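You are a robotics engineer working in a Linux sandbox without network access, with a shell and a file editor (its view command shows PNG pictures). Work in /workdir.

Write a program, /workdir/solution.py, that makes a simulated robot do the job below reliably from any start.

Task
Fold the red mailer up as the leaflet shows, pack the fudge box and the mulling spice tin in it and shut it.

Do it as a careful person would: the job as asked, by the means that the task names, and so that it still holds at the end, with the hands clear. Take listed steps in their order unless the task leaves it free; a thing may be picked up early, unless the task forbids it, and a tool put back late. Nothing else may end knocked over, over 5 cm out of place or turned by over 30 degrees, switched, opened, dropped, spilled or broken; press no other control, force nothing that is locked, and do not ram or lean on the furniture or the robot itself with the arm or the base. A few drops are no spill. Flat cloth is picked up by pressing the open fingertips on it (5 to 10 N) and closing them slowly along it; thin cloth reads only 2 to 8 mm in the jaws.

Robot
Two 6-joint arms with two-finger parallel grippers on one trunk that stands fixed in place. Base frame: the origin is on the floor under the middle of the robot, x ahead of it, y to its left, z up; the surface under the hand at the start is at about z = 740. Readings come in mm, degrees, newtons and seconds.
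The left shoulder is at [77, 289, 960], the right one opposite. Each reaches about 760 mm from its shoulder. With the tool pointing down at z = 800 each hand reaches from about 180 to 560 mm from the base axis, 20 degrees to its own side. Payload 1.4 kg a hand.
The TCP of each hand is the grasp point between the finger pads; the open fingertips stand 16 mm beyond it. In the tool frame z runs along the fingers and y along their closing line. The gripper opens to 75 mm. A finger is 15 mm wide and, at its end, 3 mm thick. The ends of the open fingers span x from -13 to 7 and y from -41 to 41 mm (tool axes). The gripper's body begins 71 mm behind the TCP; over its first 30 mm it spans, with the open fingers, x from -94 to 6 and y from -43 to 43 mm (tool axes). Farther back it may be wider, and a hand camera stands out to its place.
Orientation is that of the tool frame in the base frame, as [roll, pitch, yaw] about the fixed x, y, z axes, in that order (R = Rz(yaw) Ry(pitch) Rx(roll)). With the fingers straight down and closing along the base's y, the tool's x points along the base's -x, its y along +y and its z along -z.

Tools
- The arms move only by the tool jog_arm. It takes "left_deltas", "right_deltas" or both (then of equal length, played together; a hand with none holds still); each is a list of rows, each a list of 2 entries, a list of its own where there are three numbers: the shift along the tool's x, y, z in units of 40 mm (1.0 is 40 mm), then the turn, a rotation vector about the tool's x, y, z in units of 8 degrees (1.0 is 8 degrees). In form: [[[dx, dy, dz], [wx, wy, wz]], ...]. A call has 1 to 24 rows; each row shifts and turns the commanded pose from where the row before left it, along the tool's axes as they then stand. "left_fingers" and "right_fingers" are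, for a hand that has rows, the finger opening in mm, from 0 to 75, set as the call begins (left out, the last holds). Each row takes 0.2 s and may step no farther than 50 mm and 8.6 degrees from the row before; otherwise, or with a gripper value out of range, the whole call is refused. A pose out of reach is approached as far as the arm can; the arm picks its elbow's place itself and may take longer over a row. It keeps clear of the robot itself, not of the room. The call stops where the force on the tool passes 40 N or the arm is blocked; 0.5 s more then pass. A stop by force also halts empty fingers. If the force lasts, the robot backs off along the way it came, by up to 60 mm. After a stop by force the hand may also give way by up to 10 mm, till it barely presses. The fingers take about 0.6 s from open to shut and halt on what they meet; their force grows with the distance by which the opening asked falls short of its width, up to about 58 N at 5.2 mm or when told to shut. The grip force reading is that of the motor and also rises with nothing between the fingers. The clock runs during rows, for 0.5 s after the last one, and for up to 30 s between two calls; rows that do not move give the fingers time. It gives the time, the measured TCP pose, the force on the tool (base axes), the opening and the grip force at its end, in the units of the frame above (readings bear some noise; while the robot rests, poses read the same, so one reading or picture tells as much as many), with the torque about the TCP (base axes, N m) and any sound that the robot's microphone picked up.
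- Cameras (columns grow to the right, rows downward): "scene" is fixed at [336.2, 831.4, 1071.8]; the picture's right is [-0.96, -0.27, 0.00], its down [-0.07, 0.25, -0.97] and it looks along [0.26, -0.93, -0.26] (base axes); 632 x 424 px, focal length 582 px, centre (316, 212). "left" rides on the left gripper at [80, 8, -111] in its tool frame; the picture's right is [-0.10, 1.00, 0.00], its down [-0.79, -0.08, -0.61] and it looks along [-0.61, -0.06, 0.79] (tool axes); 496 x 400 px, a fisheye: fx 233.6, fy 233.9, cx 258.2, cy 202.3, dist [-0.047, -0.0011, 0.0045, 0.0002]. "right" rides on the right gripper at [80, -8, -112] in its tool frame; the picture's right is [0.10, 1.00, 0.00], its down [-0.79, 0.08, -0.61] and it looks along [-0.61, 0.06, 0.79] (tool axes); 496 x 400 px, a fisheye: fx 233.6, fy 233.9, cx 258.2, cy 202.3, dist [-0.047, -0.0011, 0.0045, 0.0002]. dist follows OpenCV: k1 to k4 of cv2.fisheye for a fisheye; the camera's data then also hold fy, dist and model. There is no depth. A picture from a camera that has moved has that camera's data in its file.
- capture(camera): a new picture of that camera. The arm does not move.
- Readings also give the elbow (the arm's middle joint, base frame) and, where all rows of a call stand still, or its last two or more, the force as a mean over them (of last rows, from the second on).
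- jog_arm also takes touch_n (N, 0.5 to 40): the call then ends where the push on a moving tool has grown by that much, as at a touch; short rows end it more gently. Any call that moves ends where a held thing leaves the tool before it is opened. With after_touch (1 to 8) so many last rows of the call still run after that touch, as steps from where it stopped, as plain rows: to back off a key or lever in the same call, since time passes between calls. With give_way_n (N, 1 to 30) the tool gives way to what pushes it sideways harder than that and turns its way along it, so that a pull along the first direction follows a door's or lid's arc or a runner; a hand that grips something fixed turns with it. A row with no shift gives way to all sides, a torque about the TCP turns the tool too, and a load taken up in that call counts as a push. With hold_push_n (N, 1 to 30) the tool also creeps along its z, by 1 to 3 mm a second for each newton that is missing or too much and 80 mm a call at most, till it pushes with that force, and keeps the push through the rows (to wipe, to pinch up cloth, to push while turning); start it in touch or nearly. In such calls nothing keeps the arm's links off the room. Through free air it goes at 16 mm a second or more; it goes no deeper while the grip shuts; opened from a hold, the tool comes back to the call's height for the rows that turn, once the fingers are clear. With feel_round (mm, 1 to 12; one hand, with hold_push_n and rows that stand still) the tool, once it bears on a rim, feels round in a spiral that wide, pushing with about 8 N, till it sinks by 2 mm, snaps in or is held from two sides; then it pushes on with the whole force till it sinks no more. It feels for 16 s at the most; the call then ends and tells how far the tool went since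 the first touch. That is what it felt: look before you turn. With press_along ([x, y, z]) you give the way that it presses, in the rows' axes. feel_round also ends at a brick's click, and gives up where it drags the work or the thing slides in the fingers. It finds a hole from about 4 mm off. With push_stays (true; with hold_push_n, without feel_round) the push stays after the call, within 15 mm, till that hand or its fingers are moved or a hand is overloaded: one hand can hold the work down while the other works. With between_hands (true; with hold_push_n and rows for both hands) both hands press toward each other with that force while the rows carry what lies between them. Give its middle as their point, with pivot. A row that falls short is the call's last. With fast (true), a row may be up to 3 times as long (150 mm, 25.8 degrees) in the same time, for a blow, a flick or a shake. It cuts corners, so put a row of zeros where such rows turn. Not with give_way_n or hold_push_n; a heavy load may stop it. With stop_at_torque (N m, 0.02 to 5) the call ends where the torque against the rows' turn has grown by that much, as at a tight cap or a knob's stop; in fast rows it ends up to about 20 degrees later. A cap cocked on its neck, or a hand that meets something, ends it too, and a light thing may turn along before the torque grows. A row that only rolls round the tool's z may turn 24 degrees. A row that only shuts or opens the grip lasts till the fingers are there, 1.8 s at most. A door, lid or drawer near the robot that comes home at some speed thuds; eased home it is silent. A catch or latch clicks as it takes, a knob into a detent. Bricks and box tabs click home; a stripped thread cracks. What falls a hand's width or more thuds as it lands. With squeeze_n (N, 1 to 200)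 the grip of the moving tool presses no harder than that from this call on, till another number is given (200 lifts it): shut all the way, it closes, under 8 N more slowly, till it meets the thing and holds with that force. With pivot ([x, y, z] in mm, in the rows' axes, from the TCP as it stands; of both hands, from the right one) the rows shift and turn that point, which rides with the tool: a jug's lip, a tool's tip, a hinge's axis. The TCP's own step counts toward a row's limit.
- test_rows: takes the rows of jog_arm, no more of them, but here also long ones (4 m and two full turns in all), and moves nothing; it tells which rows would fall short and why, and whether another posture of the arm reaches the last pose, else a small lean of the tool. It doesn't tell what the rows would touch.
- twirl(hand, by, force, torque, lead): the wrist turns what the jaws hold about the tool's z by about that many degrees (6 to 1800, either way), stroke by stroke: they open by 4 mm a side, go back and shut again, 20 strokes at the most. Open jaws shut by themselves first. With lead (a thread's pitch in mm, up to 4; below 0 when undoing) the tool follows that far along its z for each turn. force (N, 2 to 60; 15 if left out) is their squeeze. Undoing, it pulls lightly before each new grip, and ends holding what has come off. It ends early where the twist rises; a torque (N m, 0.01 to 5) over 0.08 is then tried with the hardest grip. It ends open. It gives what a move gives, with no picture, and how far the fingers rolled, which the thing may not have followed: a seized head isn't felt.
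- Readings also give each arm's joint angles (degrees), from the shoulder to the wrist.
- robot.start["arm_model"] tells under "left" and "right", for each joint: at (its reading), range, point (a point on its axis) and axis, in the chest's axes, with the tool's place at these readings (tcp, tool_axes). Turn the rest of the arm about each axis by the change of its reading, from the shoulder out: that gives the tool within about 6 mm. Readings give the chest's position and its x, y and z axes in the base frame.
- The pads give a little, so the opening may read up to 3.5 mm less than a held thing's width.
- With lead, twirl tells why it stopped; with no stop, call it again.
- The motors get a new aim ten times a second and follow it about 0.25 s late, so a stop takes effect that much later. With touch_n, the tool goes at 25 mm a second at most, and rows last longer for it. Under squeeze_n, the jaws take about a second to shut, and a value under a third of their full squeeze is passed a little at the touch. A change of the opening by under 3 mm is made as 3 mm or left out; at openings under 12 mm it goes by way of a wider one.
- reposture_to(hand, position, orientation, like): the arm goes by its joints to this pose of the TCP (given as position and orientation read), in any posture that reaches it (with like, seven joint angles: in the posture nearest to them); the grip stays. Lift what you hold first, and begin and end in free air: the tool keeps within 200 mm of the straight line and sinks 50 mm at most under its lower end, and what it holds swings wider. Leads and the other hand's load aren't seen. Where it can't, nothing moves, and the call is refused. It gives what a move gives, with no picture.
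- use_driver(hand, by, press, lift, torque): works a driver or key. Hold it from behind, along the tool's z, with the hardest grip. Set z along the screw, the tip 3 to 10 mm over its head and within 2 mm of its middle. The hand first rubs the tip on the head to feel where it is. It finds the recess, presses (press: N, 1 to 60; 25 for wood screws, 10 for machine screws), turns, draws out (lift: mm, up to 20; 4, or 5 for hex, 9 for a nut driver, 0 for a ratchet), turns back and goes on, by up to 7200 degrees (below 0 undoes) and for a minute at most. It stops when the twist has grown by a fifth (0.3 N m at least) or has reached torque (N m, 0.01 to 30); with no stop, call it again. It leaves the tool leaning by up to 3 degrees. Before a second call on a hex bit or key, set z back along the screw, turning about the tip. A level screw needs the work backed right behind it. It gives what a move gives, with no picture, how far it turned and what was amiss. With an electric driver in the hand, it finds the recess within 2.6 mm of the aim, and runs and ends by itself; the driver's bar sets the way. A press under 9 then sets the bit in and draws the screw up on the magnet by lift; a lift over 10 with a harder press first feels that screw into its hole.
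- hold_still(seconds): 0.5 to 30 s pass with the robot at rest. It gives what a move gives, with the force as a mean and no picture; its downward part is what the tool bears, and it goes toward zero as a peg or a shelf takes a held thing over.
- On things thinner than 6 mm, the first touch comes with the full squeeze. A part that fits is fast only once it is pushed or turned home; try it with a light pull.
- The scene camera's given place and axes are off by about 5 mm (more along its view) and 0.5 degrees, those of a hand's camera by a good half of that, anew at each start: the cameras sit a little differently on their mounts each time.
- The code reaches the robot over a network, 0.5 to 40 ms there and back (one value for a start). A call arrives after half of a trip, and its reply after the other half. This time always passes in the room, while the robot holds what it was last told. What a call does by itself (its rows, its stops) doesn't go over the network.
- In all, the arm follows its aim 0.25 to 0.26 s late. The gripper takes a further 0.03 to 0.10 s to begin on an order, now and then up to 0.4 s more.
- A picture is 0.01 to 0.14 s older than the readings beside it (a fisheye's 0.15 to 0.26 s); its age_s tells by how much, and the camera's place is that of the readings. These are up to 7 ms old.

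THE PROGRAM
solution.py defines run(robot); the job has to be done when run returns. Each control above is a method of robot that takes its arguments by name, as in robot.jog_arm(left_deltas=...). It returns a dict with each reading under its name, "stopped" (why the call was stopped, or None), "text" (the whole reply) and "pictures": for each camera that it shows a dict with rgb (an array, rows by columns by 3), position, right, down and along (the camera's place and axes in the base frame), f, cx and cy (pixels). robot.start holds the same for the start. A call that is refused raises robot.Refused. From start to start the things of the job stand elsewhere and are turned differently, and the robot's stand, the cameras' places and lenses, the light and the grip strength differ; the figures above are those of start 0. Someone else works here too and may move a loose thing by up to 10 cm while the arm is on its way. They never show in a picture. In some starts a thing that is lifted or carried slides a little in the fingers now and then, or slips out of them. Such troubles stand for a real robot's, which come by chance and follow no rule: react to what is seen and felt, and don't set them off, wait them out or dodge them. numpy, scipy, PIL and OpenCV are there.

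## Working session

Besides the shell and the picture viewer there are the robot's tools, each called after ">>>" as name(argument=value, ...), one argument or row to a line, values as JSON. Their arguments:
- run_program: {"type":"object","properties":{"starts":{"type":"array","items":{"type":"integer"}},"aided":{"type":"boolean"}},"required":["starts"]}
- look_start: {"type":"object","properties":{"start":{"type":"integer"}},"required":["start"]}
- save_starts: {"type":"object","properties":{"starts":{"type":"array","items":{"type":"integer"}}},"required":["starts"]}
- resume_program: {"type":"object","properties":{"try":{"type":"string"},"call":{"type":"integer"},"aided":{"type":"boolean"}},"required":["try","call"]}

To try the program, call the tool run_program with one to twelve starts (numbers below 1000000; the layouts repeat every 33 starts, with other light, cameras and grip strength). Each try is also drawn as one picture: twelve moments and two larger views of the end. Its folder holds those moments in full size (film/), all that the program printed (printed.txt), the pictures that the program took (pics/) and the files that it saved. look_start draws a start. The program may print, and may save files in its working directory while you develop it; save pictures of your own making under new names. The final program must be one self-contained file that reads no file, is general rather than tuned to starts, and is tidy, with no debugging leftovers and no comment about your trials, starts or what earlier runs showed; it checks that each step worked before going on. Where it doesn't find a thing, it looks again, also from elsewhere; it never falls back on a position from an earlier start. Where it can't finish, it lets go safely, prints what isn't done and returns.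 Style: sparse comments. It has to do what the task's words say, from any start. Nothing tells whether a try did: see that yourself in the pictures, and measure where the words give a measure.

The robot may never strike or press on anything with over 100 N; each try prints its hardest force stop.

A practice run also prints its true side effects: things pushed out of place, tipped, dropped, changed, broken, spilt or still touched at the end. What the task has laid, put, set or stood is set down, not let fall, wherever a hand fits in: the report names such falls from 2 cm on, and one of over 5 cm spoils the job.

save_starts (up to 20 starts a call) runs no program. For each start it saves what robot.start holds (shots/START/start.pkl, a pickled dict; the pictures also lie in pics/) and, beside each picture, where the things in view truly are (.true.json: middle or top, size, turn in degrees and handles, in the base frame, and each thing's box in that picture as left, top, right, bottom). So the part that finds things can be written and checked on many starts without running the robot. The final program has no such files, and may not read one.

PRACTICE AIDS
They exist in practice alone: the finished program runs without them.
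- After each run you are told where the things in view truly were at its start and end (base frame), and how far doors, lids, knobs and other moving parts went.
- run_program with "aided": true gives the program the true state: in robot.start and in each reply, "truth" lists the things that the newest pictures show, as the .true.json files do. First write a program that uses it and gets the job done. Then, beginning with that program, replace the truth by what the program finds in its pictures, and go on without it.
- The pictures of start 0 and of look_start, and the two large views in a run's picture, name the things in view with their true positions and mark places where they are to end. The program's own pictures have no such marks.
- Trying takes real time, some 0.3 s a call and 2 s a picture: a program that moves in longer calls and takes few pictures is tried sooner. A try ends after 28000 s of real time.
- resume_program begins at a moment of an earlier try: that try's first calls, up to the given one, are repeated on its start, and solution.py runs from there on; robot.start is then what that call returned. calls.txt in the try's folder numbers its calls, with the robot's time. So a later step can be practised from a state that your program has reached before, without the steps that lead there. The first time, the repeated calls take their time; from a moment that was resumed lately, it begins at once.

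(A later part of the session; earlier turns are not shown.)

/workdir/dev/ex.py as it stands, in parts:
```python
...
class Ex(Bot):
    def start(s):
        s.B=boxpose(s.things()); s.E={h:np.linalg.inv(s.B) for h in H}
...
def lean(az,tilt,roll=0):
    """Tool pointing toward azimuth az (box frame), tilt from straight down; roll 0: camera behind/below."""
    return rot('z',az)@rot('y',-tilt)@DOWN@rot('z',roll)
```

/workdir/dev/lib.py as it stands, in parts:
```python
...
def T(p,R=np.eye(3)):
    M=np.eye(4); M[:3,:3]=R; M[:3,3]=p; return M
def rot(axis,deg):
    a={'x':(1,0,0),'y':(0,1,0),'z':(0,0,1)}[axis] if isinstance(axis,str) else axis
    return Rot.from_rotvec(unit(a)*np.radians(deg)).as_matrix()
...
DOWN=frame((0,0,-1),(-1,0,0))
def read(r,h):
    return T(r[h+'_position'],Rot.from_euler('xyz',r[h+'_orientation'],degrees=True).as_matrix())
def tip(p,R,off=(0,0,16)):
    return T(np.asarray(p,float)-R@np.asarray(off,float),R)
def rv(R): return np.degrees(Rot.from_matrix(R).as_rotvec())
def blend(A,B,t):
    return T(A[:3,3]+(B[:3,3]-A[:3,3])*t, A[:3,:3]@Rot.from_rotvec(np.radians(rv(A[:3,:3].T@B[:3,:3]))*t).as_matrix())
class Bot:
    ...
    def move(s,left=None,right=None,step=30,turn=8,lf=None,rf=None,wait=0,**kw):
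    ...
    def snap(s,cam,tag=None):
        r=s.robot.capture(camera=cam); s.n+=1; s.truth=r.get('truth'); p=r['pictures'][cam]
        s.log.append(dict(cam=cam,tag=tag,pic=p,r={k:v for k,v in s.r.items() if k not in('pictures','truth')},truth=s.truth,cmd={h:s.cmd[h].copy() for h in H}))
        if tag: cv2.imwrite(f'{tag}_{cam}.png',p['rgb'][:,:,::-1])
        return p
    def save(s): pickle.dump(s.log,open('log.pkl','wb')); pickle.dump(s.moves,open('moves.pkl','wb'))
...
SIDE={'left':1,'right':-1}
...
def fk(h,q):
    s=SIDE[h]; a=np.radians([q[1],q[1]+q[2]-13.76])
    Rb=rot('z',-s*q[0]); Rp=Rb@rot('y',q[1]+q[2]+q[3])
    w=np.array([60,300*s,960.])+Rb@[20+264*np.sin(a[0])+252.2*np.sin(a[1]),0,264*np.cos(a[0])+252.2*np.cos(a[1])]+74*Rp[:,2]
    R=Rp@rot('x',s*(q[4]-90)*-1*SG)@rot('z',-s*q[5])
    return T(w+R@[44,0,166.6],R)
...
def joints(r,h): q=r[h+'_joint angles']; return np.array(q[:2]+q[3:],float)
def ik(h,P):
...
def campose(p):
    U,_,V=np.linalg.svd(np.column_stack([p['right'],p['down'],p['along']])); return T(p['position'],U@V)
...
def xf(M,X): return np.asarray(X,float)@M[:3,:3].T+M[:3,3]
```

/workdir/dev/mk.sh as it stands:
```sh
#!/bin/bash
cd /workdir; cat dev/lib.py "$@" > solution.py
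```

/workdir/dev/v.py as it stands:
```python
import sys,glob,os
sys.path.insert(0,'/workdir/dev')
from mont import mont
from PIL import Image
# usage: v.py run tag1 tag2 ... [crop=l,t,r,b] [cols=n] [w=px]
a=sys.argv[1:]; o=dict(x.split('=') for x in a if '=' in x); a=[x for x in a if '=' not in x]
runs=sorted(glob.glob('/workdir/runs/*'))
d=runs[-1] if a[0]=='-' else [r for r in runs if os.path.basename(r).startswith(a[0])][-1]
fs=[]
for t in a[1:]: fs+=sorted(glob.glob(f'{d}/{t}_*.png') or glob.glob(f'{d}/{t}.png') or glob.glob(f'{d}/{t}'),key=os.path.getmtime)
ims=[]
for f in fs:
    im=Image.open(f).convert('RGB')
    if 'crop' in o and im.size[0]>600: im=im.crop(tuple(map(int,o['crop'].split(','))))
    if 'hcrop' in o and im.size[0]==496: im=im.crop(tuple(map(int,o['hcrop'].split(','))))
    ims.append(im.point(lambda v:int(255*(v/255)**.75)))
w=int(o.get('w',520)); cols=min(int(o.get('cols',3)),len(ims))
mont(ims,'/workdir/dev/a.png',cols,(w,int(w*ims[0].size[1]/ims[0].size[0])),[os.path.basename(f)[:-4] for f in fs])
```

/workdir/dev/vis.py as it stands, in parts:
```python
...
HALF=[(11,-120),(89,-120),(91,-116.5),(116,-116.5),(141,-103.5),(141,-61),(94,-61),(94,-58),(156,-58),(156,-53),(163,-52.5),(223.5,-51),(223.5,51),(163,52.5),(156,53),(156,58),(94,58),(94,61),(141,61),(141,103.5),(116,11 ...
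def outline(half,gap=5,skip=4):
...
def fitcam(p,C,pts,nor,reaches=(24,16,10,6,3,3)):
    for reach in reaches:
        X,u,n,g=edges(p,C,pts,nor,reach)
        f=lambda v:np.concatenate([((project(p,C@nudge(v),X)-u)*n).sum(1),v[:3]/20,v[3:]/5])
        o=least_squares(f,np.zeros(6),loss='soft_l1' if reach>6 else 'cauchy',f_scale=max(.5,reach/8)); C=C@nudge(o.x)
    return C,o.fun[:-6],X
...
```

```bash
cd /workdir; cat >> dev/lib.py <<'E'
def jac(h,q,off=(0,0,0)):
    P=fk(h,q); J=np.zeros((6,6)); o=np.append(off,1)
    for i in range(6):
        d=np.zeros(6); d[i]=1e-3; Q=fk(h,q+d)
        J[:3,i]=(Q@o-P@o)[:3]/np.radians(1e-3)/1000; J[3:,i]=rv(Q[:3,:3]@P[:3,:3].T)/1e-3
    return J
E
cat > dev/t1.py <<'E'
exec(open('/workdir/dev/lib.py').read())
np.set_printoptions(precision=2)
M=pickle.load(open('runs/007_start13/moves.pkl','rb'))
for h in H:
  for cmd,r in M[:27]:
    q=joints(r,h); qc=ik(h,cmd[h])[0]; qm=ik(h,read(r,h))[0]
    tau=jac(h,q).T@np.r_[r.get(h+'_mean force',r[h+'_wrist_force']),r[h+'_torque']]
    if h=='right' or r['time']<16: print(h[0],qm-qc,tau)
E
python3 dev/t1.py
```

```text
l [-0.1  -0.08  0.08 -0.1   0.01  0.  ] [-0.06 -0.1   0.08  0.17  0.05 -0.02]
l [-0.28 -0.68 -0.29  0.33  0.42  0.24] [ 0.09 -0.1   0.08  0.12 -0.08  0.07]
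l [-0.24 -1.08 -0.15  0.31 -0.47  0.54] [ 0.05 -0.11  0.01  0.04 -0.05  0.01]
l [-0.21 -0.93 -0.4   0.7  -0.4  -0.21] [-0.22 -0.27 -0.22 -0.07  0.1  -0.02]
l [-0.11 -0.99  0.13  0.3  -0.27  0.  ] [-0.1  -0.62 -0.29 -0.06 -0.01  0.02]
l [-0.1  -2.68  0.18  1.9  -0.21  0.11] [-0.28 -2.62 -0.25  0.36 -0.02  0.08]
l [-0.12 -2.64  0.09  2.04 -0.29  0.07] [-0.21 -2.84 -0.54  0.21 -0.1   0.05]
l [-0.11 -2.62  0.05  2.05 -0.29  0.08] [-0.27 -3.   -0.58  0.23 -0.1   0.08]
r [ 0.34  1.1  -1.09  0.28  0.45  0.34] [ 0.07 -0.17 -0.62 -0.37 -0.07  0.06]
r [ 0.24  0.7  -0.8   0.27  0.37  0.34] [ 0.09 -0.13 -0.51 -0.36 -0.06  0.01]
r [ 0.22  0.7  -0.77  0.25  0.37  0.32] [-0.04 -0.   -0.28 -0.25  0.    0.03]
r [ 0.22  0.68 -0.75  0.25  0.37  0.32] [ 0.04 -0.05 -0.27 -0.19 -0.05  0.03]
r [ 0.22  0.68 -0.75  0.25  0.37  0.32] [-0.01 -0.06 -0.26 -0.18 -0.04  0.04]
r [ 0.23  0.66 -0.73  0.25  0.37  0.33] [ 0.06 -0.14 -0.33 -0.14 -0.04  0.03]
r [-0.19 -0.29  0.12  0.81 -0.32  0.6 ] [-0.17  0.09  0.31  0.25  0.03  0.03]
r [-0.39 -0.77 -0.69  0.75  0.41  0.53] [ 0.02 -0.23 -0.15 -0.01  0.03 -0.01]
r [-0.27 -0.79 -0.77  1.17  0.17  0.26] [-0.04 -0.1   0.09  0.13  0.04 -0.  ]
r [-0.21 -0.88 -0.78  1.05  0.22  0.31] [ 0.01 -0.32 -0.3  -0.1   0.08 -0.04]
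r [ 0.47 -1.11  0.59  1.64 -0.13  0.55] [ 0.14 -0.01  0.69  0.57 -0.06  0.09]
r [ 0.76 -1.44  0.91  3.47 -1.2   0.9 ] [ 0.68 -0.45  0.89  0.96 -0.24  0.18]
r [ 0.51 -1.3   1.09  2.78 -1.19  0.85] [ 0.18  0.24  0.75  0.56 -0.09  0.07]
r [ 0.22 -1.01  1.05  2.41 -1.17  0.55] [-0.02  0.31  0.89  0.63 -0.02  0.1 ]
r [ 0.23 -0.75  1.1   2.11 -1.17  0.56] [-0.03  0.72  1.3   0.8  -0.04  0.12]
r [ 0.22 -0.35  0.95  1.78 -1.12  0.54] [ 0.11  0.27  0.7   0.48 -0.1   0.09]
r [ 0.17  0.27  0.37  0.84 -1.    0.48] [ 0.07  0.09  0.18  0.12 -0.05  0.  ]
r [ 0.3   0.5   0.53  0.03 -0.91  0.6 ] [ 0.05  0.29  0.23  0.05 -0.09  0.07]
r [ 0.14  0.77  0.73 -0.55 -0.89  0.33] [ 0.32  0.44  0.27  0.04 -0.19  0.03]
r [ 0.09  0.67  0.44 -0.37 -0.85  0.38] [ 0.01  0.42  0.49  0.24 -0.08  0.07]
r [ 0.38 -0.08  1.14  1.   -0.66  0.14] [ 0.34  1.12  1.25  0.6  -0.09 -0.01]
r [ 0.68 -0.29  1.51  3.04 -0.51 -0.16] [ 0.46  1.78  2.12  1.18 -0.09  0.01]
r [ 1.2  -1.24  3.14  3.28 -0.5   0.08] [ 0.7   1.45  1.99  1.1  -0.12 -0.05]
r [-0.16  0.45  0.67  0.02 -0.63 -0.12] [ 0.02  0.03 -0.29 -0.24 -0.03 -0.05]
r [-0.14  0.42  0.71  0.   -0.63 -0.1 ] [ 0.07 -0.07 -0.37 -0.29 -0.05 -0.07]
r [-0.12  0.42  0.7   0.02 -0.63 -0.08] [-0.02 -0.03 -0.31 -0.25 -0.04 -0.01]
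r [-0.11  0.37  0.75  0.01 -0.64 -0.17] [-0.01 -0.   -0.27 -0.22  0.01 -0.04]
```

```bash
cd /workdir; cat > dev/e3.py <<'E'
def run(robot):
    b=Ex(robot); b.start(); rng=np.random.default_rng(1)
    home={h:T([260,380*SIDE[h],950],DOWN) for h in H}
    b.move(**home,lf=0,rf=0)
    for h in H:
        s=SIDE[h]; n=0
        while n<16:
            az=90-s*rng.uniform(10,100); R=lean(az+rng.uniform(-20,20),rng.uniform(0,40),rng.uniform(-70,70))
            p=[rng.uniform(-120,120),rng.uniform(-100,100),rng.uniform(30,130)]
            P=b.B@tip(p,R); q,m=ik(h,P)
            if m<8 or xf(P,[88,0,-119])[2]<790 or min(ik(h,blend(b.cmd[h],P,t))[1] for t in np.linspace(0.1,1,10))<3 or P[0,3]<300: continue
            b.move(**{h:P},wait=3); b.snap(h); n+=1
        b.move(**{h:home[h]})
    for h in H:
        s=SIDE[h]
        for R,p in ((lean(90-s*60,30),np.array([-s*170,-130,0.])),(lean(90-s*20,10,s*50),np.array([-s*170,130,0.]))):
            P=b.B@tip(p,R); print(ik(h,P))
            if ik(h,P)[1]<3: continue
            b.move(**{h:T([0,0,60])@P},wait=2); b.snap(h)
            b.move(**{h:T([0,0,20])@P},wait=2); b.snap(h)
            for d in ((0,0,5),(0,0,0),(0,0,-5),(0,0,-15),(0,0,-25),(20,0,-25),(0,0,-25),(-20,0,-25),(0,0,-25),(0,20,-25),(0,0,-25),(0,-20,-25),(0,0,-25),(0,0,-15),(0,0,0),(0,0,20)):
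                b.move(**{h:T(d)@P},wait=4,step=10)
                if d in((0,0,0),(20,0,-25),(-20,0,-25),(0,20,-25),(0,-20,-25)): b.snap(h)
            b.move(**{h:T([0,0,60])@P})
        b.move(**{h:home[h]})
    b.save()
E
dev/mk.sh dev/vis.py dev/ex.py dev/e3.py
```

```text
(no output)
```

>>> run_program(
  starts=[8,2],
  aided=true,
)

```text
start 8: the program ran to its end; ended at 223 s after 177 calls; force stops 11, the hardest at 61 N; side effects: none; picture: runs/008_start8/film.png
truly, at the start (base frame, mm): red mailer middle [389.0, 14.0, 741.0], turned -95.0 degrees; fudge box middle [399.0, 395.0, 749.0], turned 141.0 degrees; red mailer inside top [393.0, 14.0, 743.0], turned -95.0 degrees; mulling spice tin middle [526.0, -218.0, 749.0], turned -51.0 degrees; red mailer left wall top middle [403.0, 174.0, 741.0], turned to 0.0 degrees (shut 90.0, open 0.0); red mailer left inner wall middle [405.0, 208.0, 741.0], turned to 0.0 degrees (shut 90.0, open 0.0); red mailer left front ear middle [312.0, 136.0, 741.0], turned to -0.0 degrees (shut 90.0, open 0.0); red mailer left outer wall middle [400.0, 139.0, 741.0], turned to -0.0 degrees (shut 90.0, open 0.0); red mailer left back ear middle [485.0, 122.0, 741.0], turned to 0.0 degrees (shut 90.0, open 0.0); red mailer front wall middle [302.0, 22.0, 741.0], turned to 0.0 degrees (shut 90.0, open 0.0); red mailer back wall middle [477.0, 7.0, 741.0], turned to -0.0 degrees (shut 90.0, open 0.0); red mailer left lid wing middle [572.0, 105.0, 741.0], turned to 0.0 degrees (shut 90.0, open 0.0); red mailer lid middle [563.0, 0.0, 741.0], turned to -0.0 degrees (shut 90.0, open 0.0); red mailer right front ear middle [293.0, -93.0, 741.0], turned to -0.0 degrees (shut 90.0, open 0.0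); red mailer right inner wall middle [373.0, -179.0, 741.0], turned to 0.0 degrees (shut 90.0, open 0.0); red mailer right outer wall middle [379.0, -110.0, 741.0], turned to -0.0 degrees (shut 90.0, open 0.0)
truly, at the end (base frame, mm): red mailer middle [389.0, 14.0, 741.0], turned -95.0 degrees; fudge box middle [399.0, 395.0, 749.0], turned 141.0 degrees; red mailer inside top [393.0, 14.0, 743.0], turned -95.0 degrees; mulling spice tin middle [526.0, -218.0, 749.0], turned -51.0 degrees; red mailer left inner wall middle [405.0, 208.0, 741.0], turned to 0.0 degrees (shut 90.0, open 0.0); red mailer left front ear middle [312.0, 136.0, 741.0], turned to -0.0 degrees (shut 90.0, open 0.0); red mailer left wall top middle [403.0, 174.0, 741.0], turned to 0.0 degrees (shut 90.0, open 0.0); red mailer left outer wall middle [400.0, 139.0, 741.0], turned to -0.0 degrees (shut 90.0, open 0.0); red mailer right inner wall middle [373.0, -179.0, 741.0], turned to 0.0 degrees (shut 90.0, open 0.0); red mailer right wall top middle [376.0, -145.0, 741.0], turned to 0.0 degrees (shut 90.0, open 0.0); red mailer left back ear middle [485.0, 122.0, 741.0], turned to 0.0 degrees (shut 90.0, open 0.0); red mailer right outer wall middle [379.0, -110.0, 741.0], turned to -0.0 degrees (shut 90.0, open 0.0); red mailer right front ear middle [293.0, -93.0, 741.0], turned to -0.0 degrees (shut 90.0, open 0.0); red mailer front wall middle [302.0, 22.0, 741.0], turned to 0.0 degrees (shut 90.0, open 0.0); red mailer right back ear middle [466.0, -107.0, 741.0], turned to 0.0 degrees (shut 90.0, open 0.0)
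truly, parts that move: red mailer left wall top turns from 90 (shut) to 0 (open) degrees: 0 at the start, 0 to 0 on the way, 0 at the end; red mailer left inner wall turns from 90 (shut) to 0 (open) degrees: 0 at the start, 0 to 0 on the way, 0 at the end; red mailer left front ear turns from 90 (shut) to 0 (open) degrees: -0 at the start, -0 to -0 on the way, -0 at the end; red mailer left outer wall turns from 90 (shut) to 0 (open) degrees: -0 at the start, -0 to -0 on the way, -0 at the end; red mailer left back ear turns from 90 (shut) to 0 (open) degrees: 0 at the start, 0 to 0 on the way, 0 at the end; red mailer front wall turns from 90 (shut) to 0 (open) degrees: 0 at the start, 0 to 0 on the way, 0 at the end; red mailer back wall turns from 90 (shut) to 0 (open) degrees: -0 at the start, -0 to -0 on the way, -0 at the end; red mailer left lid wing turns from 90 (shut) to 0 (open) degrees: 0 at the start, 0 to 0 on the way, 0 at the end
ight hand out of reach, approached as far as the arm can: row 1 (row 1: the arm would meet the robot's body; short by 4.0 mm and 0.0 degrees)", 'stops so far: 11, the hardest at 61 N']
   ! ["right hand out of reach, approached as far as the arm can: row 1 (row 1: the arm would meet the robot's body; short by 5.0 mm and 0.0 degrees)", 'stops so far: 11, the hardest at 61 N']
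   ! ["right hand out of reach, approached as far as the arm can: row 1 (row 1: the arm would meet the robot's body; short by 10.0 mm and 0.0 degrees)", 'stops so far: 11, the hardest at 61 N']
   ! ["right hand out of reach, approached as far as the arm can: row 1 (row 1: the arm would meet the robot's body; short by 10.0 mm and 0.0 degrees)", 'stops so far: 11, the hardest at 61 N']
   ! ['stops so far: 11, the hardest at 61 N']
   ! ['stops so far: 11, the hardest at 61 N']
   ! ["right hand out of reach, approached as far as the arm can: row 1 (row 1: the arm would meet the robot's body; short by 10.0 mm and 0.0 degrees)", 'stops so far: 11, the hardest at 61 N']
   ! ['stops so far: 11, the hardest at 61 N']
   ! ['stops so far: 11, the hardest at 61 N']
   ! ['stops so far: 11, the hardest at 61 N']
   ! ['stops so far: 11, the hardest at 61 N']
   ! ['stops so far: 11, the hardest at 61 N']
   ! ['stops so far: 11, the hardest at 61 N']
   ! ['stops so far: 11, the hardest at 61 N']
   ! ['stops so far: 11, the hardest at 61 N']
   ! ['stops so far: 11, the hardest at 61 N']
(array([ 20.9,  52.4,  80.7,  36.9,  91. , -44.2]), np.float64(42.82554343664222))
   ! ['stops so far: 11, the hardest at 61 N']
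   ! ['stops so far: 11, the hardest at 61 N']
   ! ['stops so far: 11, the hardest at 61 N']
   ! ['stops so far: 11, the hardest at 61 N']
   ! ['stops so far: 11, the hardest at 61 N']
   ! ['stops so far: 11, the hardest at 61 N']
   ! ['stops so far: 11, the hardest at 61 N']
   ! ['stops so far: 11, the hardest at 61 N']
   ! ['stops so far: 11, the hardest at 61 N']
   ! ['stops so far: 11, the hardest at 61 N']
   ! ['stops so far: 11, the hardest at 61 N']
   ! ['stops so far: 11, the hardest at 61 N']
   ! ['stops so far: 11, the hardest at 61 N']
   ! ['stops so far: 11, the hardest at 61 N']
   ! ['stops so far: 11, the hardest at 61 N']
   ! ['stops so far: 11, the hardest at 61 N']
   ! ['stops so far: 11, the hardest at 61 N']
   ! ['stops so far: 11, the hardest at 61 N']
   ! ['stops so far: 11, the hardest at 61 N']
   ! ['stops so far: 11, the hardest at 61 N']

start 2: the program ran to its end; ended at 224 s after 177 calls; force stops 24, the hardest at 63 N; side effects: none; picture: runs/008_start2/film.png
truly, at the start (base frame, mm): red mailer middle [394.0, 55.0, 741.0], turned -88.0 degrees; fudge box middle [485.0, 322.0, 749.0], turned 28.0 degrees; red mailer inside top [398.0, 55.0, 743.0], turned -88.0 degrees; mulling spice tin middle [320.0, -296.0, 749.0], turned -126.0 degrees; red mailer right front ear middle [312.0, -63.0, 741.0], turned to -0.0 degrees (shut 90.0, open 0.0); red mailer right inner wall middle [402.0, -139.0, 741.0], turned to 0.0 degrees (shut 90.0, open 0.0); red mailer right wall top middle [401.0, -105.0, 741.0], turned to 0.0 degrees (shut 90.0, open 0.0); red mailer right outer wall middle [399.0, -70.0, 741.0], turned to -0.0 degrees (shut 90.0, open 0.0); red mailer front wall middle [306.0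, 51.0, 741.0], turned to 0.0 degrees (shut 90.0, open 0.0); red mailer right back ear middle [485.0, -56.0, 741.0], turned to 0.0 degrees (shut 90.0, open 0.0); red mailer back wall middle [482.0, 59.0, 741.0], turned to -0.0 degrees (shut 90.0, open 0.0); red mailer right lid wing middle [573.0, -43.0, 741.0], turned to 0.0 degrees (shut 90.0, open 0.0); red mailer left front ear middle [303.0, 166.0, 741.0], turned to -0.0 degrees (shut 90.0, open 0.0); red mailer left outer wall middle [389.0, 180.0, 741.0], turned to -0.0 degrees (shut 90.0, open 0.0); red mailer lid middle [568.0, 62.0, 741.0], turned to -0.0 degrees (shut 90.0, open 0.0); red mailer left inner wall middle [386.0, 249.0, 741.0], turned to 0.0 degrees (shut 90.0, open 0.0)
truly, at the end (base frame, mm): red mailer middle [394.0, 55.0, 741.0], turned -88.0 degrees; fudge box middle [485.0, 322.0, 749.0], turned 28.0 degrees; red mailer inside top [398.0, 55.0, 743.0], turned -88.0 degrees; mulling spice tin middle [320.0, -296.0, 749.0], turned -126.0 degrees; red mailer left inner wall middle [386.0, 249.0, 741.0], turned to 0.0 degrees (shut 90.0, open 0.0); red mailer left wall top middle [388.0, 215.0, 741.0], turned to 0.0 degrees (shut 90.0, open 0.0); red mailer left front ear middle [303.0, 166.0, 741.0], turned to -0.0 degrees (shut 90.0, open 0.0); red mailer left outer wall middle [389.0, 180.0, 741.0], turned to -0.0 degrees (shut 90.0, open 0.0); red mailer right inner wall middle [402.0, -139.0, 741.0], turned to 0.0 degrees (shut 90.0, open 0.0); red mailer left back ear middle [476.0, 173.0, 741.0], turned to 0.0 degrees (shut 90.0, open 0.0); red mailer right wall top middle [401.0, -105.0, 741.0], turned to 0.0 degrees (shut 90.0, open 0.0); red mailer right front ear middle [312.0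, -63.0, 741.0], turned to -0.0 degrees (shut 90.0, open 0.0); red mailer front wall middle [306.0, 51.0, 741.0], turned to 0.0 degrees (shut 90.0, open 0.0); red mailer right outer wall middle [399.0, -70.0, 741.0], turned to -0.0 degrees (shut 90.0, open 0.0); red mailer left lid wing middle [564.0, 167.0, 741.0], turned to 0.0 degrees (shut 90.0, open 0.0); red mailer back wall middle [482.0, 59.0, 741.0], turned to -0.0 degrees (shut 90.0, open 0.0)
truly, parts that move: red mailer right front ear turns from 90 (shut) to 0 (open) degrees: -0 at the start, -0 to -0 on the way, -0 at the end; red mailer right inner wall turns from 90 (shut) to 0 (open) degrees: 0 at the start, 0 to 0 on the way, 0 at the end; red mailer right wall top turns from 90 (shut) to 0 (open) degrees: 0 at the start, 0 to 0 on the way, 0 at the end; red mailer right outer wall turns from 90 (shut) to 0 (open) degrees: -0 at the start, -0 to -0 on the way, -0 at the end; red mailer front wall turns from 90 (shut) to 0 (open) degrees: 0 at the start, 0 to 0 on the way, 0 at the end; red mailer right back ear turns from 90 (shut) to 0 (open) degrees: 0 at the start, 0 to 0 on the way, 0 at the end; red mailer back wall turns from 90 (shut) to 0 (open) degrees: -0 at the start, -0 to -0 on the way, -0 at the end; red mailer right lid wing turns from 90 (shut) to 0 (open) degrees: 0 at the start, 0 to 0 on the way, 0 at the end
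is now the measured one']
   STOP stopped in row 3 (right hand): the force on the tool passed its limit at 57 N (the readings are from after the stop); the commanded pose is now the measured one
   ! ['stops so far: 22, the hardest at 63 N', 'stopped in row 5 (right hand): the force on the tool passed its limit at 53 N (the readings are from after the stop); the commanded pose is now the measured one']
   STOP stopped in row 5 (right hand): the force on the tool passed its limit at 53 N (the readings are from after the stop); the commanded pose is now the measured one
   ! ['stops so far: 23, the hardest at 63 N', 'stopped in row 3 (right hand): the force on the tool passed its limit at 55 N (the readings are from after the stop); the commanded pose is now the measured one']
   STOP stopped in row 3 (right hand): the force on the tool passed its limit at 55 N (the readings are from after the stop); the commanded pose is now the measured one
   ! ['stops so far: 24, the hardest at 63 N', 'stopped in row 3 (right hand): the force on the tool passed its limit at 49 N (the readings are from after the stop); the commanded pose is now the measured one']
   STOP stopped in row 3 (right hand): the force on the tool passed its limit at 49 N (the readings are from after the stop); the commanded pose is now the measured one
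   ! ['stops so far: 24, the hardest at 63 N']
   ! ['stops so far: 24, the hardest at 63 N']
   ! ['stops so far: 24, the hardest at 63 N']
(array([ 25.8,  62.3,  61.2,  46.5,  90.7, -46.2]), np.float64(21.790095611323466))
   ! ['stops so far: 24, the hardest at 63 N']
   ! ['stops so far: 24, the hardest at 63 N']
   ! ['stops so far: 24, the hardest at 63 N']
   ! ['stops so far: 24, the hardest at 63 N']
   ! ['stops so far: 24, the hardest at 63 N']
   ! ['stops so far: 24, the hardest at 63 N']
   ! ['stops so far: 24, the hardest at 63 N']
   ! ['stops so far: 24, the hardest at 63 N']
   ! ['stops so far: 24, the hardest at 63 N']
   ! ['stops so far: 24, the hardest at 63 N']
   ! ['stops so far: 24, the hardest at 63 N']
   ! ['stops so far: 24, the hardest at 63 N']
   ! ['stops so far: 24, the hardest at 63 N']
   ! ['stops so far: 24, the hardest at 63 N']
   ! ['stops so far: 24, the hardest at 63 N']
   ! ['stops so far: 24, the hardest at 63 N']
   ! ['stops so far: 24, the hardest at 63 N']
   ! ['stops so far: 24, the hardest at 63 N']
   ! ['stops so far: 24, the hardest at 63 N']
   ! ['stops so far: 24, the hardest at 63 N']
```

```bash
cd /workdir
grep -v "stops so far: [0-9]*, the hardest at [0-9]* N'\]$" runs/008_start2/printed.txt | cut -c1-220 | head -12
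cat > dev/t1.py <<'E'
exec(open('/workdir/dev/lib.py').read()); exec(open('/workdir/dev/vis.py').read())
np.set_printoptions(precision=2)
for run in ('008_start8','008_start2'):
  M=pickle.load(open(f'runs/{run}/moves.pkl','rb'))
  for i,(cmd,r) in enumerate(M):
    if i<34 or run!='008_start8': continue
    for h in H:
        if r[h+'_position'][2]>790 : continue
        qc=ik(h,cmd[h])[0]; qm=ik(h,read(r,h))[0]; F=np.array(r.get(h+'_mean force',r[h+'_wrist_force']))
        tau=jac(h,qm).T@np.r_[F,r[h+'_torque']]
        if i<76: print(i,h[0],'S' if r['stopped'] else '',(read(r,h)@[0,0,16,1])[:3].round(1),(read(r,h)[:3,3]-cmd[h][:3,3]).round(1),F.round(1),qm-qc,tau)
E
python3 dev/t1.py
```

```text
(array([ 11.5,   6.6, 164.8, -13.1,  68.7, -42.4]), np.float64(10.154087917016113))
   ! ['stops so far: 1, the hardest at 43 N', 'stopped in row 3 (left hand): the force on the tool passed its limit at 43 N (the readings are from after the stop); the commanded pose is now the measured one']
   STOP stopped in row 3 (left hand): the force on the tool passed its limit at 43 N (the readings are from after the stop); the commanded pose is now the measured one
   ! ['stops so far: 2, the hardest at 53 N', 'stopped in row 3 (left hand): the force on the tool passed its limit at 53 N (the readings are from after the stop); the commanded pose is now the measured one']
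   STOP stopped in row 3 (left hand): the force on the tool passed its limit at 53 N (the readings are from after the stop); the commanded pose is now the measured one
   ! ['stops so far: 3, the hardest at 53 N', 'stopped in row 3 (left hand): the force on the tool passed its limit at 48 N (the readings are from after the stop); the commanded pose is now the measured one']
   STOP stopped in row 3 (left hand): the force on the tool passed its limit at 48 N (the readings are from after the stop); the commanded pose is now the measured one
   ! ['stops so far: 4, the hardest at 54 N', 'stopped in row 3 (left hand): the force on the tool passed its limit at 54 N (the readings are from after the stop); the commanded pose is now the measured one']
   STOP stopped in row 3 (left hand): the force on the tool passed its limit at 54 N (the readings are from after the stop); the commanded pose is now the measured one
   ! ['stops so far: 5, the hardest at 54 N', 'stopped in row 3 (left hand): the force on the tool passed its limit at 48 N (the readings are from after the stop); the commanded pose is now the measured one']
   STOP stopped in row 3 (left hand): the force on the tool passed its limit at 48 N (the readings are from after the stop); the commanded pose is now the measured one
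   ! ["left hand out of reach, approached as far as the arm can: row 2 (row 2: the arm would meet the robot's body; short by 4.0 mm and 0.0 degrees)", 'stops so far: 6, the hardest at 54 N', 'stopped in row 3 (left hand)
36 l  [275.6 195.9 761.3] [1.2 1.1 1.3] [0.4 0.  0.6] [-0.01 -0.52  0.07  0.    0.57  0.67] [-0.01 -0.17 -0.25 -0.1  -0.01 -0.02]
37 l  [276.7 195.5 746.7] [2.2 0.8 1.7] [0.2 0.7 2.7] [-0.03 -0.52 -0.04  0.02  0.53  0.61] [-0.16 -0.56 -0.45 -0.14  0.05 -0.03]
38 l  [276.6 195.4 746.1] [2.1 0.7 6.1] [-2.2  3.5 13.2] [ 0.   -2.03 -0.22  1.7   0.54  0.64] [-0.52 -2.08 -0.73  0.07  0.04  0.04]
39 l  [276.7 195.6 745.1] [ 2.2  0.9 10.1] [-5.8  6.5 28.3] [-0.04 -3.44 -0.36  3.22  0.56  0.7 ] [-0.78 -4.33 -1.2   0.26 -0.12  0.1 ]
40 l S [272.5 194.3 746.6] [-1.7 -0.2 21.5] [-2.9  1.9  8.8] [-0.48 -7.46 -0.8   8.53 -0.71  1.12] [-0.11 -1.11  0.11  0.36 -0.13  0.1 ]
41 l S [274.  194.6 746.2] [-0.2  0.1 31.1] [-1.3  0.   3.5] [ -0.65 -10.78  -1.2   12.23  -0.7    1.15] [ 0.12 -0.48 -0.01  0.11 -0.17  0.06]
42 l S [271.7 195.7 745.9] [-22.1   1.4  30.8] [-0.3  2.2  6.6] [ -0.5  -12.03   2.46  11.    -1.78   2.54] [-0.43 -1.12 -0.6  -0.04  0.08  0.01]
43 l S [267.9 196.2 745.5] [-5.7  1.8 30.5] [-2.2  2.   9. ] [ -1.9  -10.22  -2.25  15.3   -2.3    1.42] [-0.22 -1.2  -0.12  0.33 -0.15  0.13]
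44 l S [263.1 196.7 746. ] [ 9.3  2.4 30.9] [-1.5  0.4  4.2] [-3.63 -9.7  -5.12 17.6  -3.02  0.01] [ 0.06 -0.46  0.11  0.24 -0.14  0.08]
45 l S [259.8 197.4 745.4] [-13.7   3.   30.4] [ 0.  -1.1  2.5] [ -1.86 -11.27  -0.84  15.29  -2.45   1.94] [ 0.23 -0.5  -0.48 -0.13 -0.27  0.04]
46 l S [255.7 197.  745.8] [-17.5 -16.9  30.6] [0.4 0.1 1.3] [  2.02 -10.31  -1.38  13.99  -3.27   6.77] [-0.03 -0.28 -0.33 -0.1  -0.05 -0.01]
47 l S [257.9 196.8 745.8] [-15.4   2.9  30.5] [-0.4  0.2  0.4] [ -3.64 -10.69  -1.03  15.87  -5.11   1.13] [ 0.02  0.02  0.15  0.1  -0.02  0.  ]
48 l S [261.3 195.9 745.8] [-12.2  21.8  30.6] [-0.4  1.   5.8] [ -7.98 -11.47  -0.2   16.72  -5.61  -2.46] [-0.15 -0.96 -0.55 -0.03 -0.11  0.03]
49 l S [256.5 196.6 745.1] [-16.7   2.4  30. ] [-0.9  1.6  4.5] [ -2.61 -10.59  -1.51  16.59  -3.67   3.19] [-0.18 -0.59 -0.07  0.16 -0.02  0.  ]
50 l S [255.8 196.7 744.9] [-17.3   2.5  19.9] [-0.3  1.7  3.2] [-2.53 -6.85 -1.55 13.21 -3.57  3.26] [-0.29 -0.42 -0.1   0.1   0.12 -0.  ]
51 l  [256.7 196.7 743.8] [-16.6   2.1   3.9] [-5.9  7.6 30.5] [-0.82 -1.98 -0.43  6.28 -1.6   2.32] [-0.95 -4.1  -0.84  0.87 -0.26  0.3 ]
52 l  [266.5 195.6 754.7] [-7.4  0.9 -5.3] [ 0.5 -0.  -0.8] [ 0.03  1.05  0.6  -0.3  -0.31  0.57] [-0.07  0.09 -0.05 -0.05  0.05  0.02]
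55 l  [535.4 170.7 767.5] [ 1.8 -1.2  7.4] [-0.1  0.7  0.3] [ 0.06 -1.35  0.86 -0.73  0.06  0.41] [-0.33 -0.04  0.07  0.11  0.09  0.01]
56 l  [536.5 170.2 751.7] [ 2.9 -1.7  6.6] [-0.3  0.3  0.4] [ 0.08 -0.91  0.22 -0.39  0.07  0.31] [-0.09 -0.1   0.03  0.08  0.03  0.01]
57 l  [536.5 170.2 746.7] [ 2.9 -1.7  6.6] [-0.1  0.   0.4] [ 0.08 -0.93  0.25 -0.41  0.07  0.31] [-0.02 -0.13 -0.03  0.05  0.04  0.02]
58 l  [535.4 170.8 742.4] [ 1.9 -1.2  7.3] [-1.6  0.4  3. ] [ 0.09 -1.02  0.23 -0.02  0.12  0.28] [ 0.01 -1.01 -0.12  0.39  0.07  0.05]
59 l  [535.7 170.6 741.5] [ 2.2 -1.4 16.4] [-1.9  0.4  5.4] [ 0.13 -1.92 -0.27  1.44  0.21  0.31] [ 0.06 -2.09 -0.62  0.4   0.14  0.04]
60 l  [535.8 171.2 740.8] [ 2.2 -0.9 25.7] [-3.1  0.4  8.3] [ 0.2  -3.04 -0.35  2.64  0.58  0.33] [ 0.2  -3.15 -0.89  0.67  0.18  0.09]
61 l  [536.7 173.4 739.1] [-15.9   1.   24.2] [-6.4  0.6  9.6] [ 0.66 -3.35  0.68  5.63  0.7   0.9 ] [ 0.52 -3.14 -0.11  1.58  0.11  0.23]
62 l  [536.1 171.8 740.5] [ 2.6 -0.4 25.4] [-0.9 -0.9 10.6] [ 0.25 -2.6  -1.12  3.33  0.94  0.31] [ 0.48 -4.71 -2.27  0.09  0.19  0.04]
63 l  [534.8 169.4 741.9] [20.3 -2.6 26.6] [ 1.  -0.8  9.1] [ 0.   -2.27 -1.8   0.06  1.47 -0.37] [ 0.27 -4.4  -2.66 -0.5   0.24 -0.11]
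64 l  [535.6 172.5 740.5] [ 1.9  0.2 25.4] [-4.   0.5  9. ] [ 0.44 -3.35  0.52  1.81  1.61  0.26] [ 0.28 -3.39 -0.84  0.78  0.2   0.1 ]
65 l  [536.7 175.  740.9] [  3.1 -16.8  25.8] [-1.7 -3.5 11.1] [ 1.67 -2.5  -1.59  2.78 -0.18  1.06] [ 1.83 -4.95 -2.45  0.   -0.3   0.11]
66 l  [535.7 172.  740.7] [ 2.1 -0.1 25.6] [-4.2  0.6  8.6] [ 0.08 -3.22  0.02  2.4   0.4  -0.17] [ 0.29 -3.08 -0.58  0.92  0.16  0.1 ]
67 l  [534.9 168.1 739.9] [ 1.4 15.2 24.9] [-4.1  2.8  8.4] [-0.66 -3.14  0.48  3.01  3.01 -0.62] [-0.81 -2.86 -0.32  1.11  0.6   0.07]
68 l  [536.  172.5 740.3] [ 2.4 -0.2 25.2] [-1.  -1.4 10.6] [ 0.92 -2.37 -1.2   3.32  2.99  0.6 ] [ 0.78 -4.72 -2.3   0.06  0.26 -0.04]
69 l  [536.2 172.2 741.3] [ 2.5 -0.4 16.2] [ 0.2 -1.3  7. ] [ 0.82 -1.49 -0.71  1.72  2.65  0.57] [ 0.58 -3.3  -1.85 -0.17  0.1  -0.03]
70 l  [535.9 172.3 742.7] [ 2.3 -0.2  2.6] [ 0.8 -0.8  2.9] [ 0.63 -0.04 -0.24 -0.19  2.12  0.45] [ 0.3  -1.54 -1.04 -0.26  0.03 -0.05]
71 l  [529.6 174.2 748.3] [ -3.6   1.8 -11.7] [ 1.  -0.4 -0.8] [ 0.36  1.21  0.66 -0.96  1.27  0.28] [ 0.05  0.17 -0.16 -0.23 -0.02 -0.02]
```

```bash
cd /workdir; cat > dev/t1.py <<'E'
exec(open('/workdir/dev/lib.py').read()); exec(open('/workdir/dev/vis.py').read())
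np.set_printoptions(precision=2)
D=[]
for run in ('008_start8','008_start2'):
  M=pickle.load(open(f'runs/{run}/moves.pkl','rb'))
  for h in H:
    seg=[]; 
    for i,(cmd,r) in enumerate(M):
        if i<34 or r[h+'_position'][2]>790 or r['stopped'] or 'out of reach' in r['text']:
            if len(seg)>3: D.append(np.array(seg))
            seg=[]; continue
        qc=ik(h,cmd[h])[0]; qm=ik(h,read(r,h))[0]; F=np.array(r.get(h+'_mean force',r[h+'_wrist_force']))
        seg.append([qm-qc,jac(h,qm,(0,0,16))[:3].T@F,jac(h,qm).T@np.r_[F,r[h+'_torque']]])
    if len(seg)>3: D.append(np.array(seg))
for S in D:
    A=S-S.mean(0)
    print(len(S),[ '%.0f/%.0f(%.2f)'%(np.degrees((A[:,0,j]*A[:,1,j]).sum()/(A[:,0,j]**2).sum()),np.degrees((A[:,1,j]**2).sum()/(A[:,0,j]*A[:,1,j]).sum()),np.corrcoef(A[:,0,j],A[:,1,j])[0,1]) for j in range(6)])
# calibration
from scipy.optimize import least_squares
pts,nor=outline(HALF)
out=[]
for run,B in (('008_start8',T([389,14,740],rot('z',-95))),('008_start2',T([394,55,740],rot('z',-88)))):
  L=pickle.load(open(f'runs/{run}/log.pkl','rb'))
  for h in H:
    for e in L:
        if e['cam']!=h: continue
        p=e['pic']; C0=np.linalg.inv(B)@campose(p); C,res,X=fitcam(p,C0,pts,nor)
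        P=read(e['r'],h); Pt=B@C@np.linalg.inv(campose(p))@P
        out.append((run,h,e,B,C,res))
        if h=='left' and run=='008_start8': print(len(res),res.std().round(2),(Pt@[0,0,16,1]-P@[0,0,16,1])[:3].round(1),rv(P[:3,:3].T@Pt[:3,:3]).round(1),joints(e['r'],h),np.round(e['r'][h+'_wrist_force']))
pickle.dump(out,open('dev/cal.pkl','wb'))
E
python3 dev/t1.py
```

```text
4 ['293/2995(0.31)', '80/82(0.99)', '147/151(0.98)', '3/3(0.96)', '-200/-1059(-0.44)', '61/110(0.74)']
17 ['59/69(0.93)', '57/115(0.71)', '68/75(0.95)', '11/30(0.60)', '5/20(0.50)', '2/63(0.17)']
17 ['47/59(0.90)', '62/102(0.78)', '71/85(0.91)', '13/21(0.80)', '6/16(0.60)', '2/39(0.23)']
4 ['-73/-110(-0.82)', '91/96(0.97)', '22/44(0.70)', '1/2(0.70)', '3/423(0.09)', '7/38(0.43)']
17 ['63/73(0.93)', '61/121(0.71)', '55/78(0.84)', '14/32(0.67)', '8/22(0.61)', '4/21(0.45)']
204 0.41 [ 5.6 15.  -2.7] [ 2.6  2.3 -4.6] [ 42.3  28.8  93.5  51.7  89.8 -62.9] [-1.  1. -1.]
191 0.49 [ 7.9 14.5 -1.4] [ 1.   3.3 -4.7] [ 48.   41.3  73.7  63.5  89.7 -37.3] [-1.  1. -1.]
213 0.48 [ 2.2 11.5 -1.9] [-1.8  3.1 -4.3] [35.4 28.  96.9 50.4 89.4  4.3] [ 2. -1. -1.]
122 0.36 [  8.2  19.8 -11. ] [ 2.   2.6 -4. ] [ 52.6  30.6 116.8  -6.7  98.1 -54.6] [ 0. -1.  1.]
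180 0.46 [ 4.4 14.8 -8.6] [-3.5 -0.4 -3.6] [ 38.8  38.2  84.8  38.2 100.   79.9] [-1.  1.  0.]
233 0.47 [ 1.3  7.6 -3.4] [ 2.9  1.  -5.4] [ 23.2  34.3  83.6  62.8  68.2 -87. ] [-1.  1. -0.]
179 0.37 [ 3.1 12.8 -8.1] [ 1.2  3.  -5.9] [ 31.9  38.8  96.5  18.8  66.2 -42.2] [-0.  0.  1.]
156 0.47 [ 5.7 16.7 -8.9] [-2.1  2.8 -5.5] [ 44.9  35.4 108.6  10.4  71.6  10.7] [ 1.  0. -1.]
200 0.49 [-0.1  8.4 -7.9] [ 2.7  1.4 -6. ] [ 23.7  33.2 105.5  21.8  60.  -78. ] [-1.  0.  1.]
201 0.45 [ 2.3 10.6 -3.5] [ 0.   3.  -6.4] [ 28.6  31.8  97.4  44.3  58.3 -29.8] [-0. -1. -0.]
192 0.5 [ 4.9 15.2 -3.9] [-2.9  0.8 -4.7] [41.  31.2 94.5 53.6 89.4 39.2] [-1.  0.  0.]
182 0.52 [ 7.6 17.8 -9.2] [-1.9  2.8 -4.1] [46.7 39.7 77.9 36.5 92.9 16.2] [-2.  1. -0.]
137 0.53 [ 3.9 15.5 -2.7] [ 2.8  2.1 -4.3] [ 44.3  28.7 114.6  29.7  89.5 -68.5] [-0. -1. -0.]
195 0.46 [ 3.7 12.6 -9.8] [-3.7  0.6 -4.3] [ 35.2  17.1 120.   16.   93.2  58.4] [1. 0. 0.]
195 0.46 [ 3.9 15.  -8.9] [ 1.2  3.2 -4.9] [ 39.   18.6 125.9   1.7  83.2 -42.3] [-1.  1. -1.]
213 0.52 [ 2.5 10.6 -5.2] [-2.5  2.4 -4.2] [32.6 32.8 83.1 51.8 89.1 21.2] [-2.  1.  0.]
191 0.42 [-0.2  8.8 -6.8] [ 1.   2.5 -5.8] [ 16.5  -6.9 153.5  12.   68.7 -43.4] [1. 1. 0.]
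146 0.41 [-0.   8.6 -4.8] [ 0.8  2.3 -5.7] [ 16.6   3.9 157.5  -2.8  68.7 -43.5] [0. 0. 2.]
136 0.49 [-0.6  8.8 -5. ] [ 0.9  2.4 -5.8] [ 16.6   9.1 158.3  -8.9  68.7 -43.6] [-3.  3. 13.]
138 0.32 [ 0.4  7.7 -4.1] [ 0.9  2.2 -5.9] [ 14.7   9.9 157.   -5.9  65.8 -43.1] [-0.  2.  7.]
132 0.36 [ 1.1  7.4 -4.3] [ 0.7  2.  -5.7] [ 14.8   8.6 158.7  -6.1  65.7 -42.5] [-2.  0.  4.]
122 0.28 [ 2.5  7.4 -4.7] [ 0.6  1.4 -5.8] [ 13.    9.  158.4  -3.9  62.9 -43.3] [0. 0. 1.]
133 0.35 [-0.8  7.4 -4.5] [ 0.8  2.3 -5.9] [ 14.    9.2 158.   -5.1  64.5 -41.4] [-0.  1.  6.]
131 0.38 [-1.4  7.3 -2.9] [ 1.1  2.1 -6.2] [ 15.8   9.  158.2  -4.3  66.4 -41.9] [-6.  8. 31.]
206 0.5 [ 0.1  8.5 -4.5] [ 2.1  2.4 -4.7] [ 19.1  50.1  69.9  49.   89.  -55.5] [-1.  0. -1.]
181 0.55 [-0.5  8.7 -3.9] [ 2.1  2.3 -4.7] [ 19.1  53.4  72.   43.4  89.  -55.5] [0. 0. 0.]
161 0.5 [-0.9  9.1 -3.8] [ 2.1  2.3 -4.7] [ 19.1  55.8  72.5  40.6  89.  -55.6] [-0.  0.  1.]
160 0.47 [-2.1  6.1 -1. ] [ 2.1  2.4 -4.4] [ 18.9  60.8  64.2  48.   89.6 -55.7] [-5.  0. 10.]
152 0.53 [-0.5 10.  -2.5] [ 1.8  2.5 -4.5] [ 19.8  53.4  79.   33.6  90.6 -55.5] [ 0. -2.  9.]
167 0.56 [-2.5  4.4 -2.1] [ 2.2  2.1 -4.4] [ 18.4  55.9  73.8  39.2  88.4 -57.1] [-2. -4. 11.]
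155 0.49 [-0.3 11.7 -1.3] [ 1.8  2.7 -4.5] [ 20.6  58.   70.2  42.1  92.4 -54.3] [-4.  3.  8.]
154 0.49 [-1.2  7.  -3.7] [ 2.   2.6 -4.2] [ 19.6  56.8  71.9  40.9  91.1 -55.4] [ 1. -1.  3.]
```

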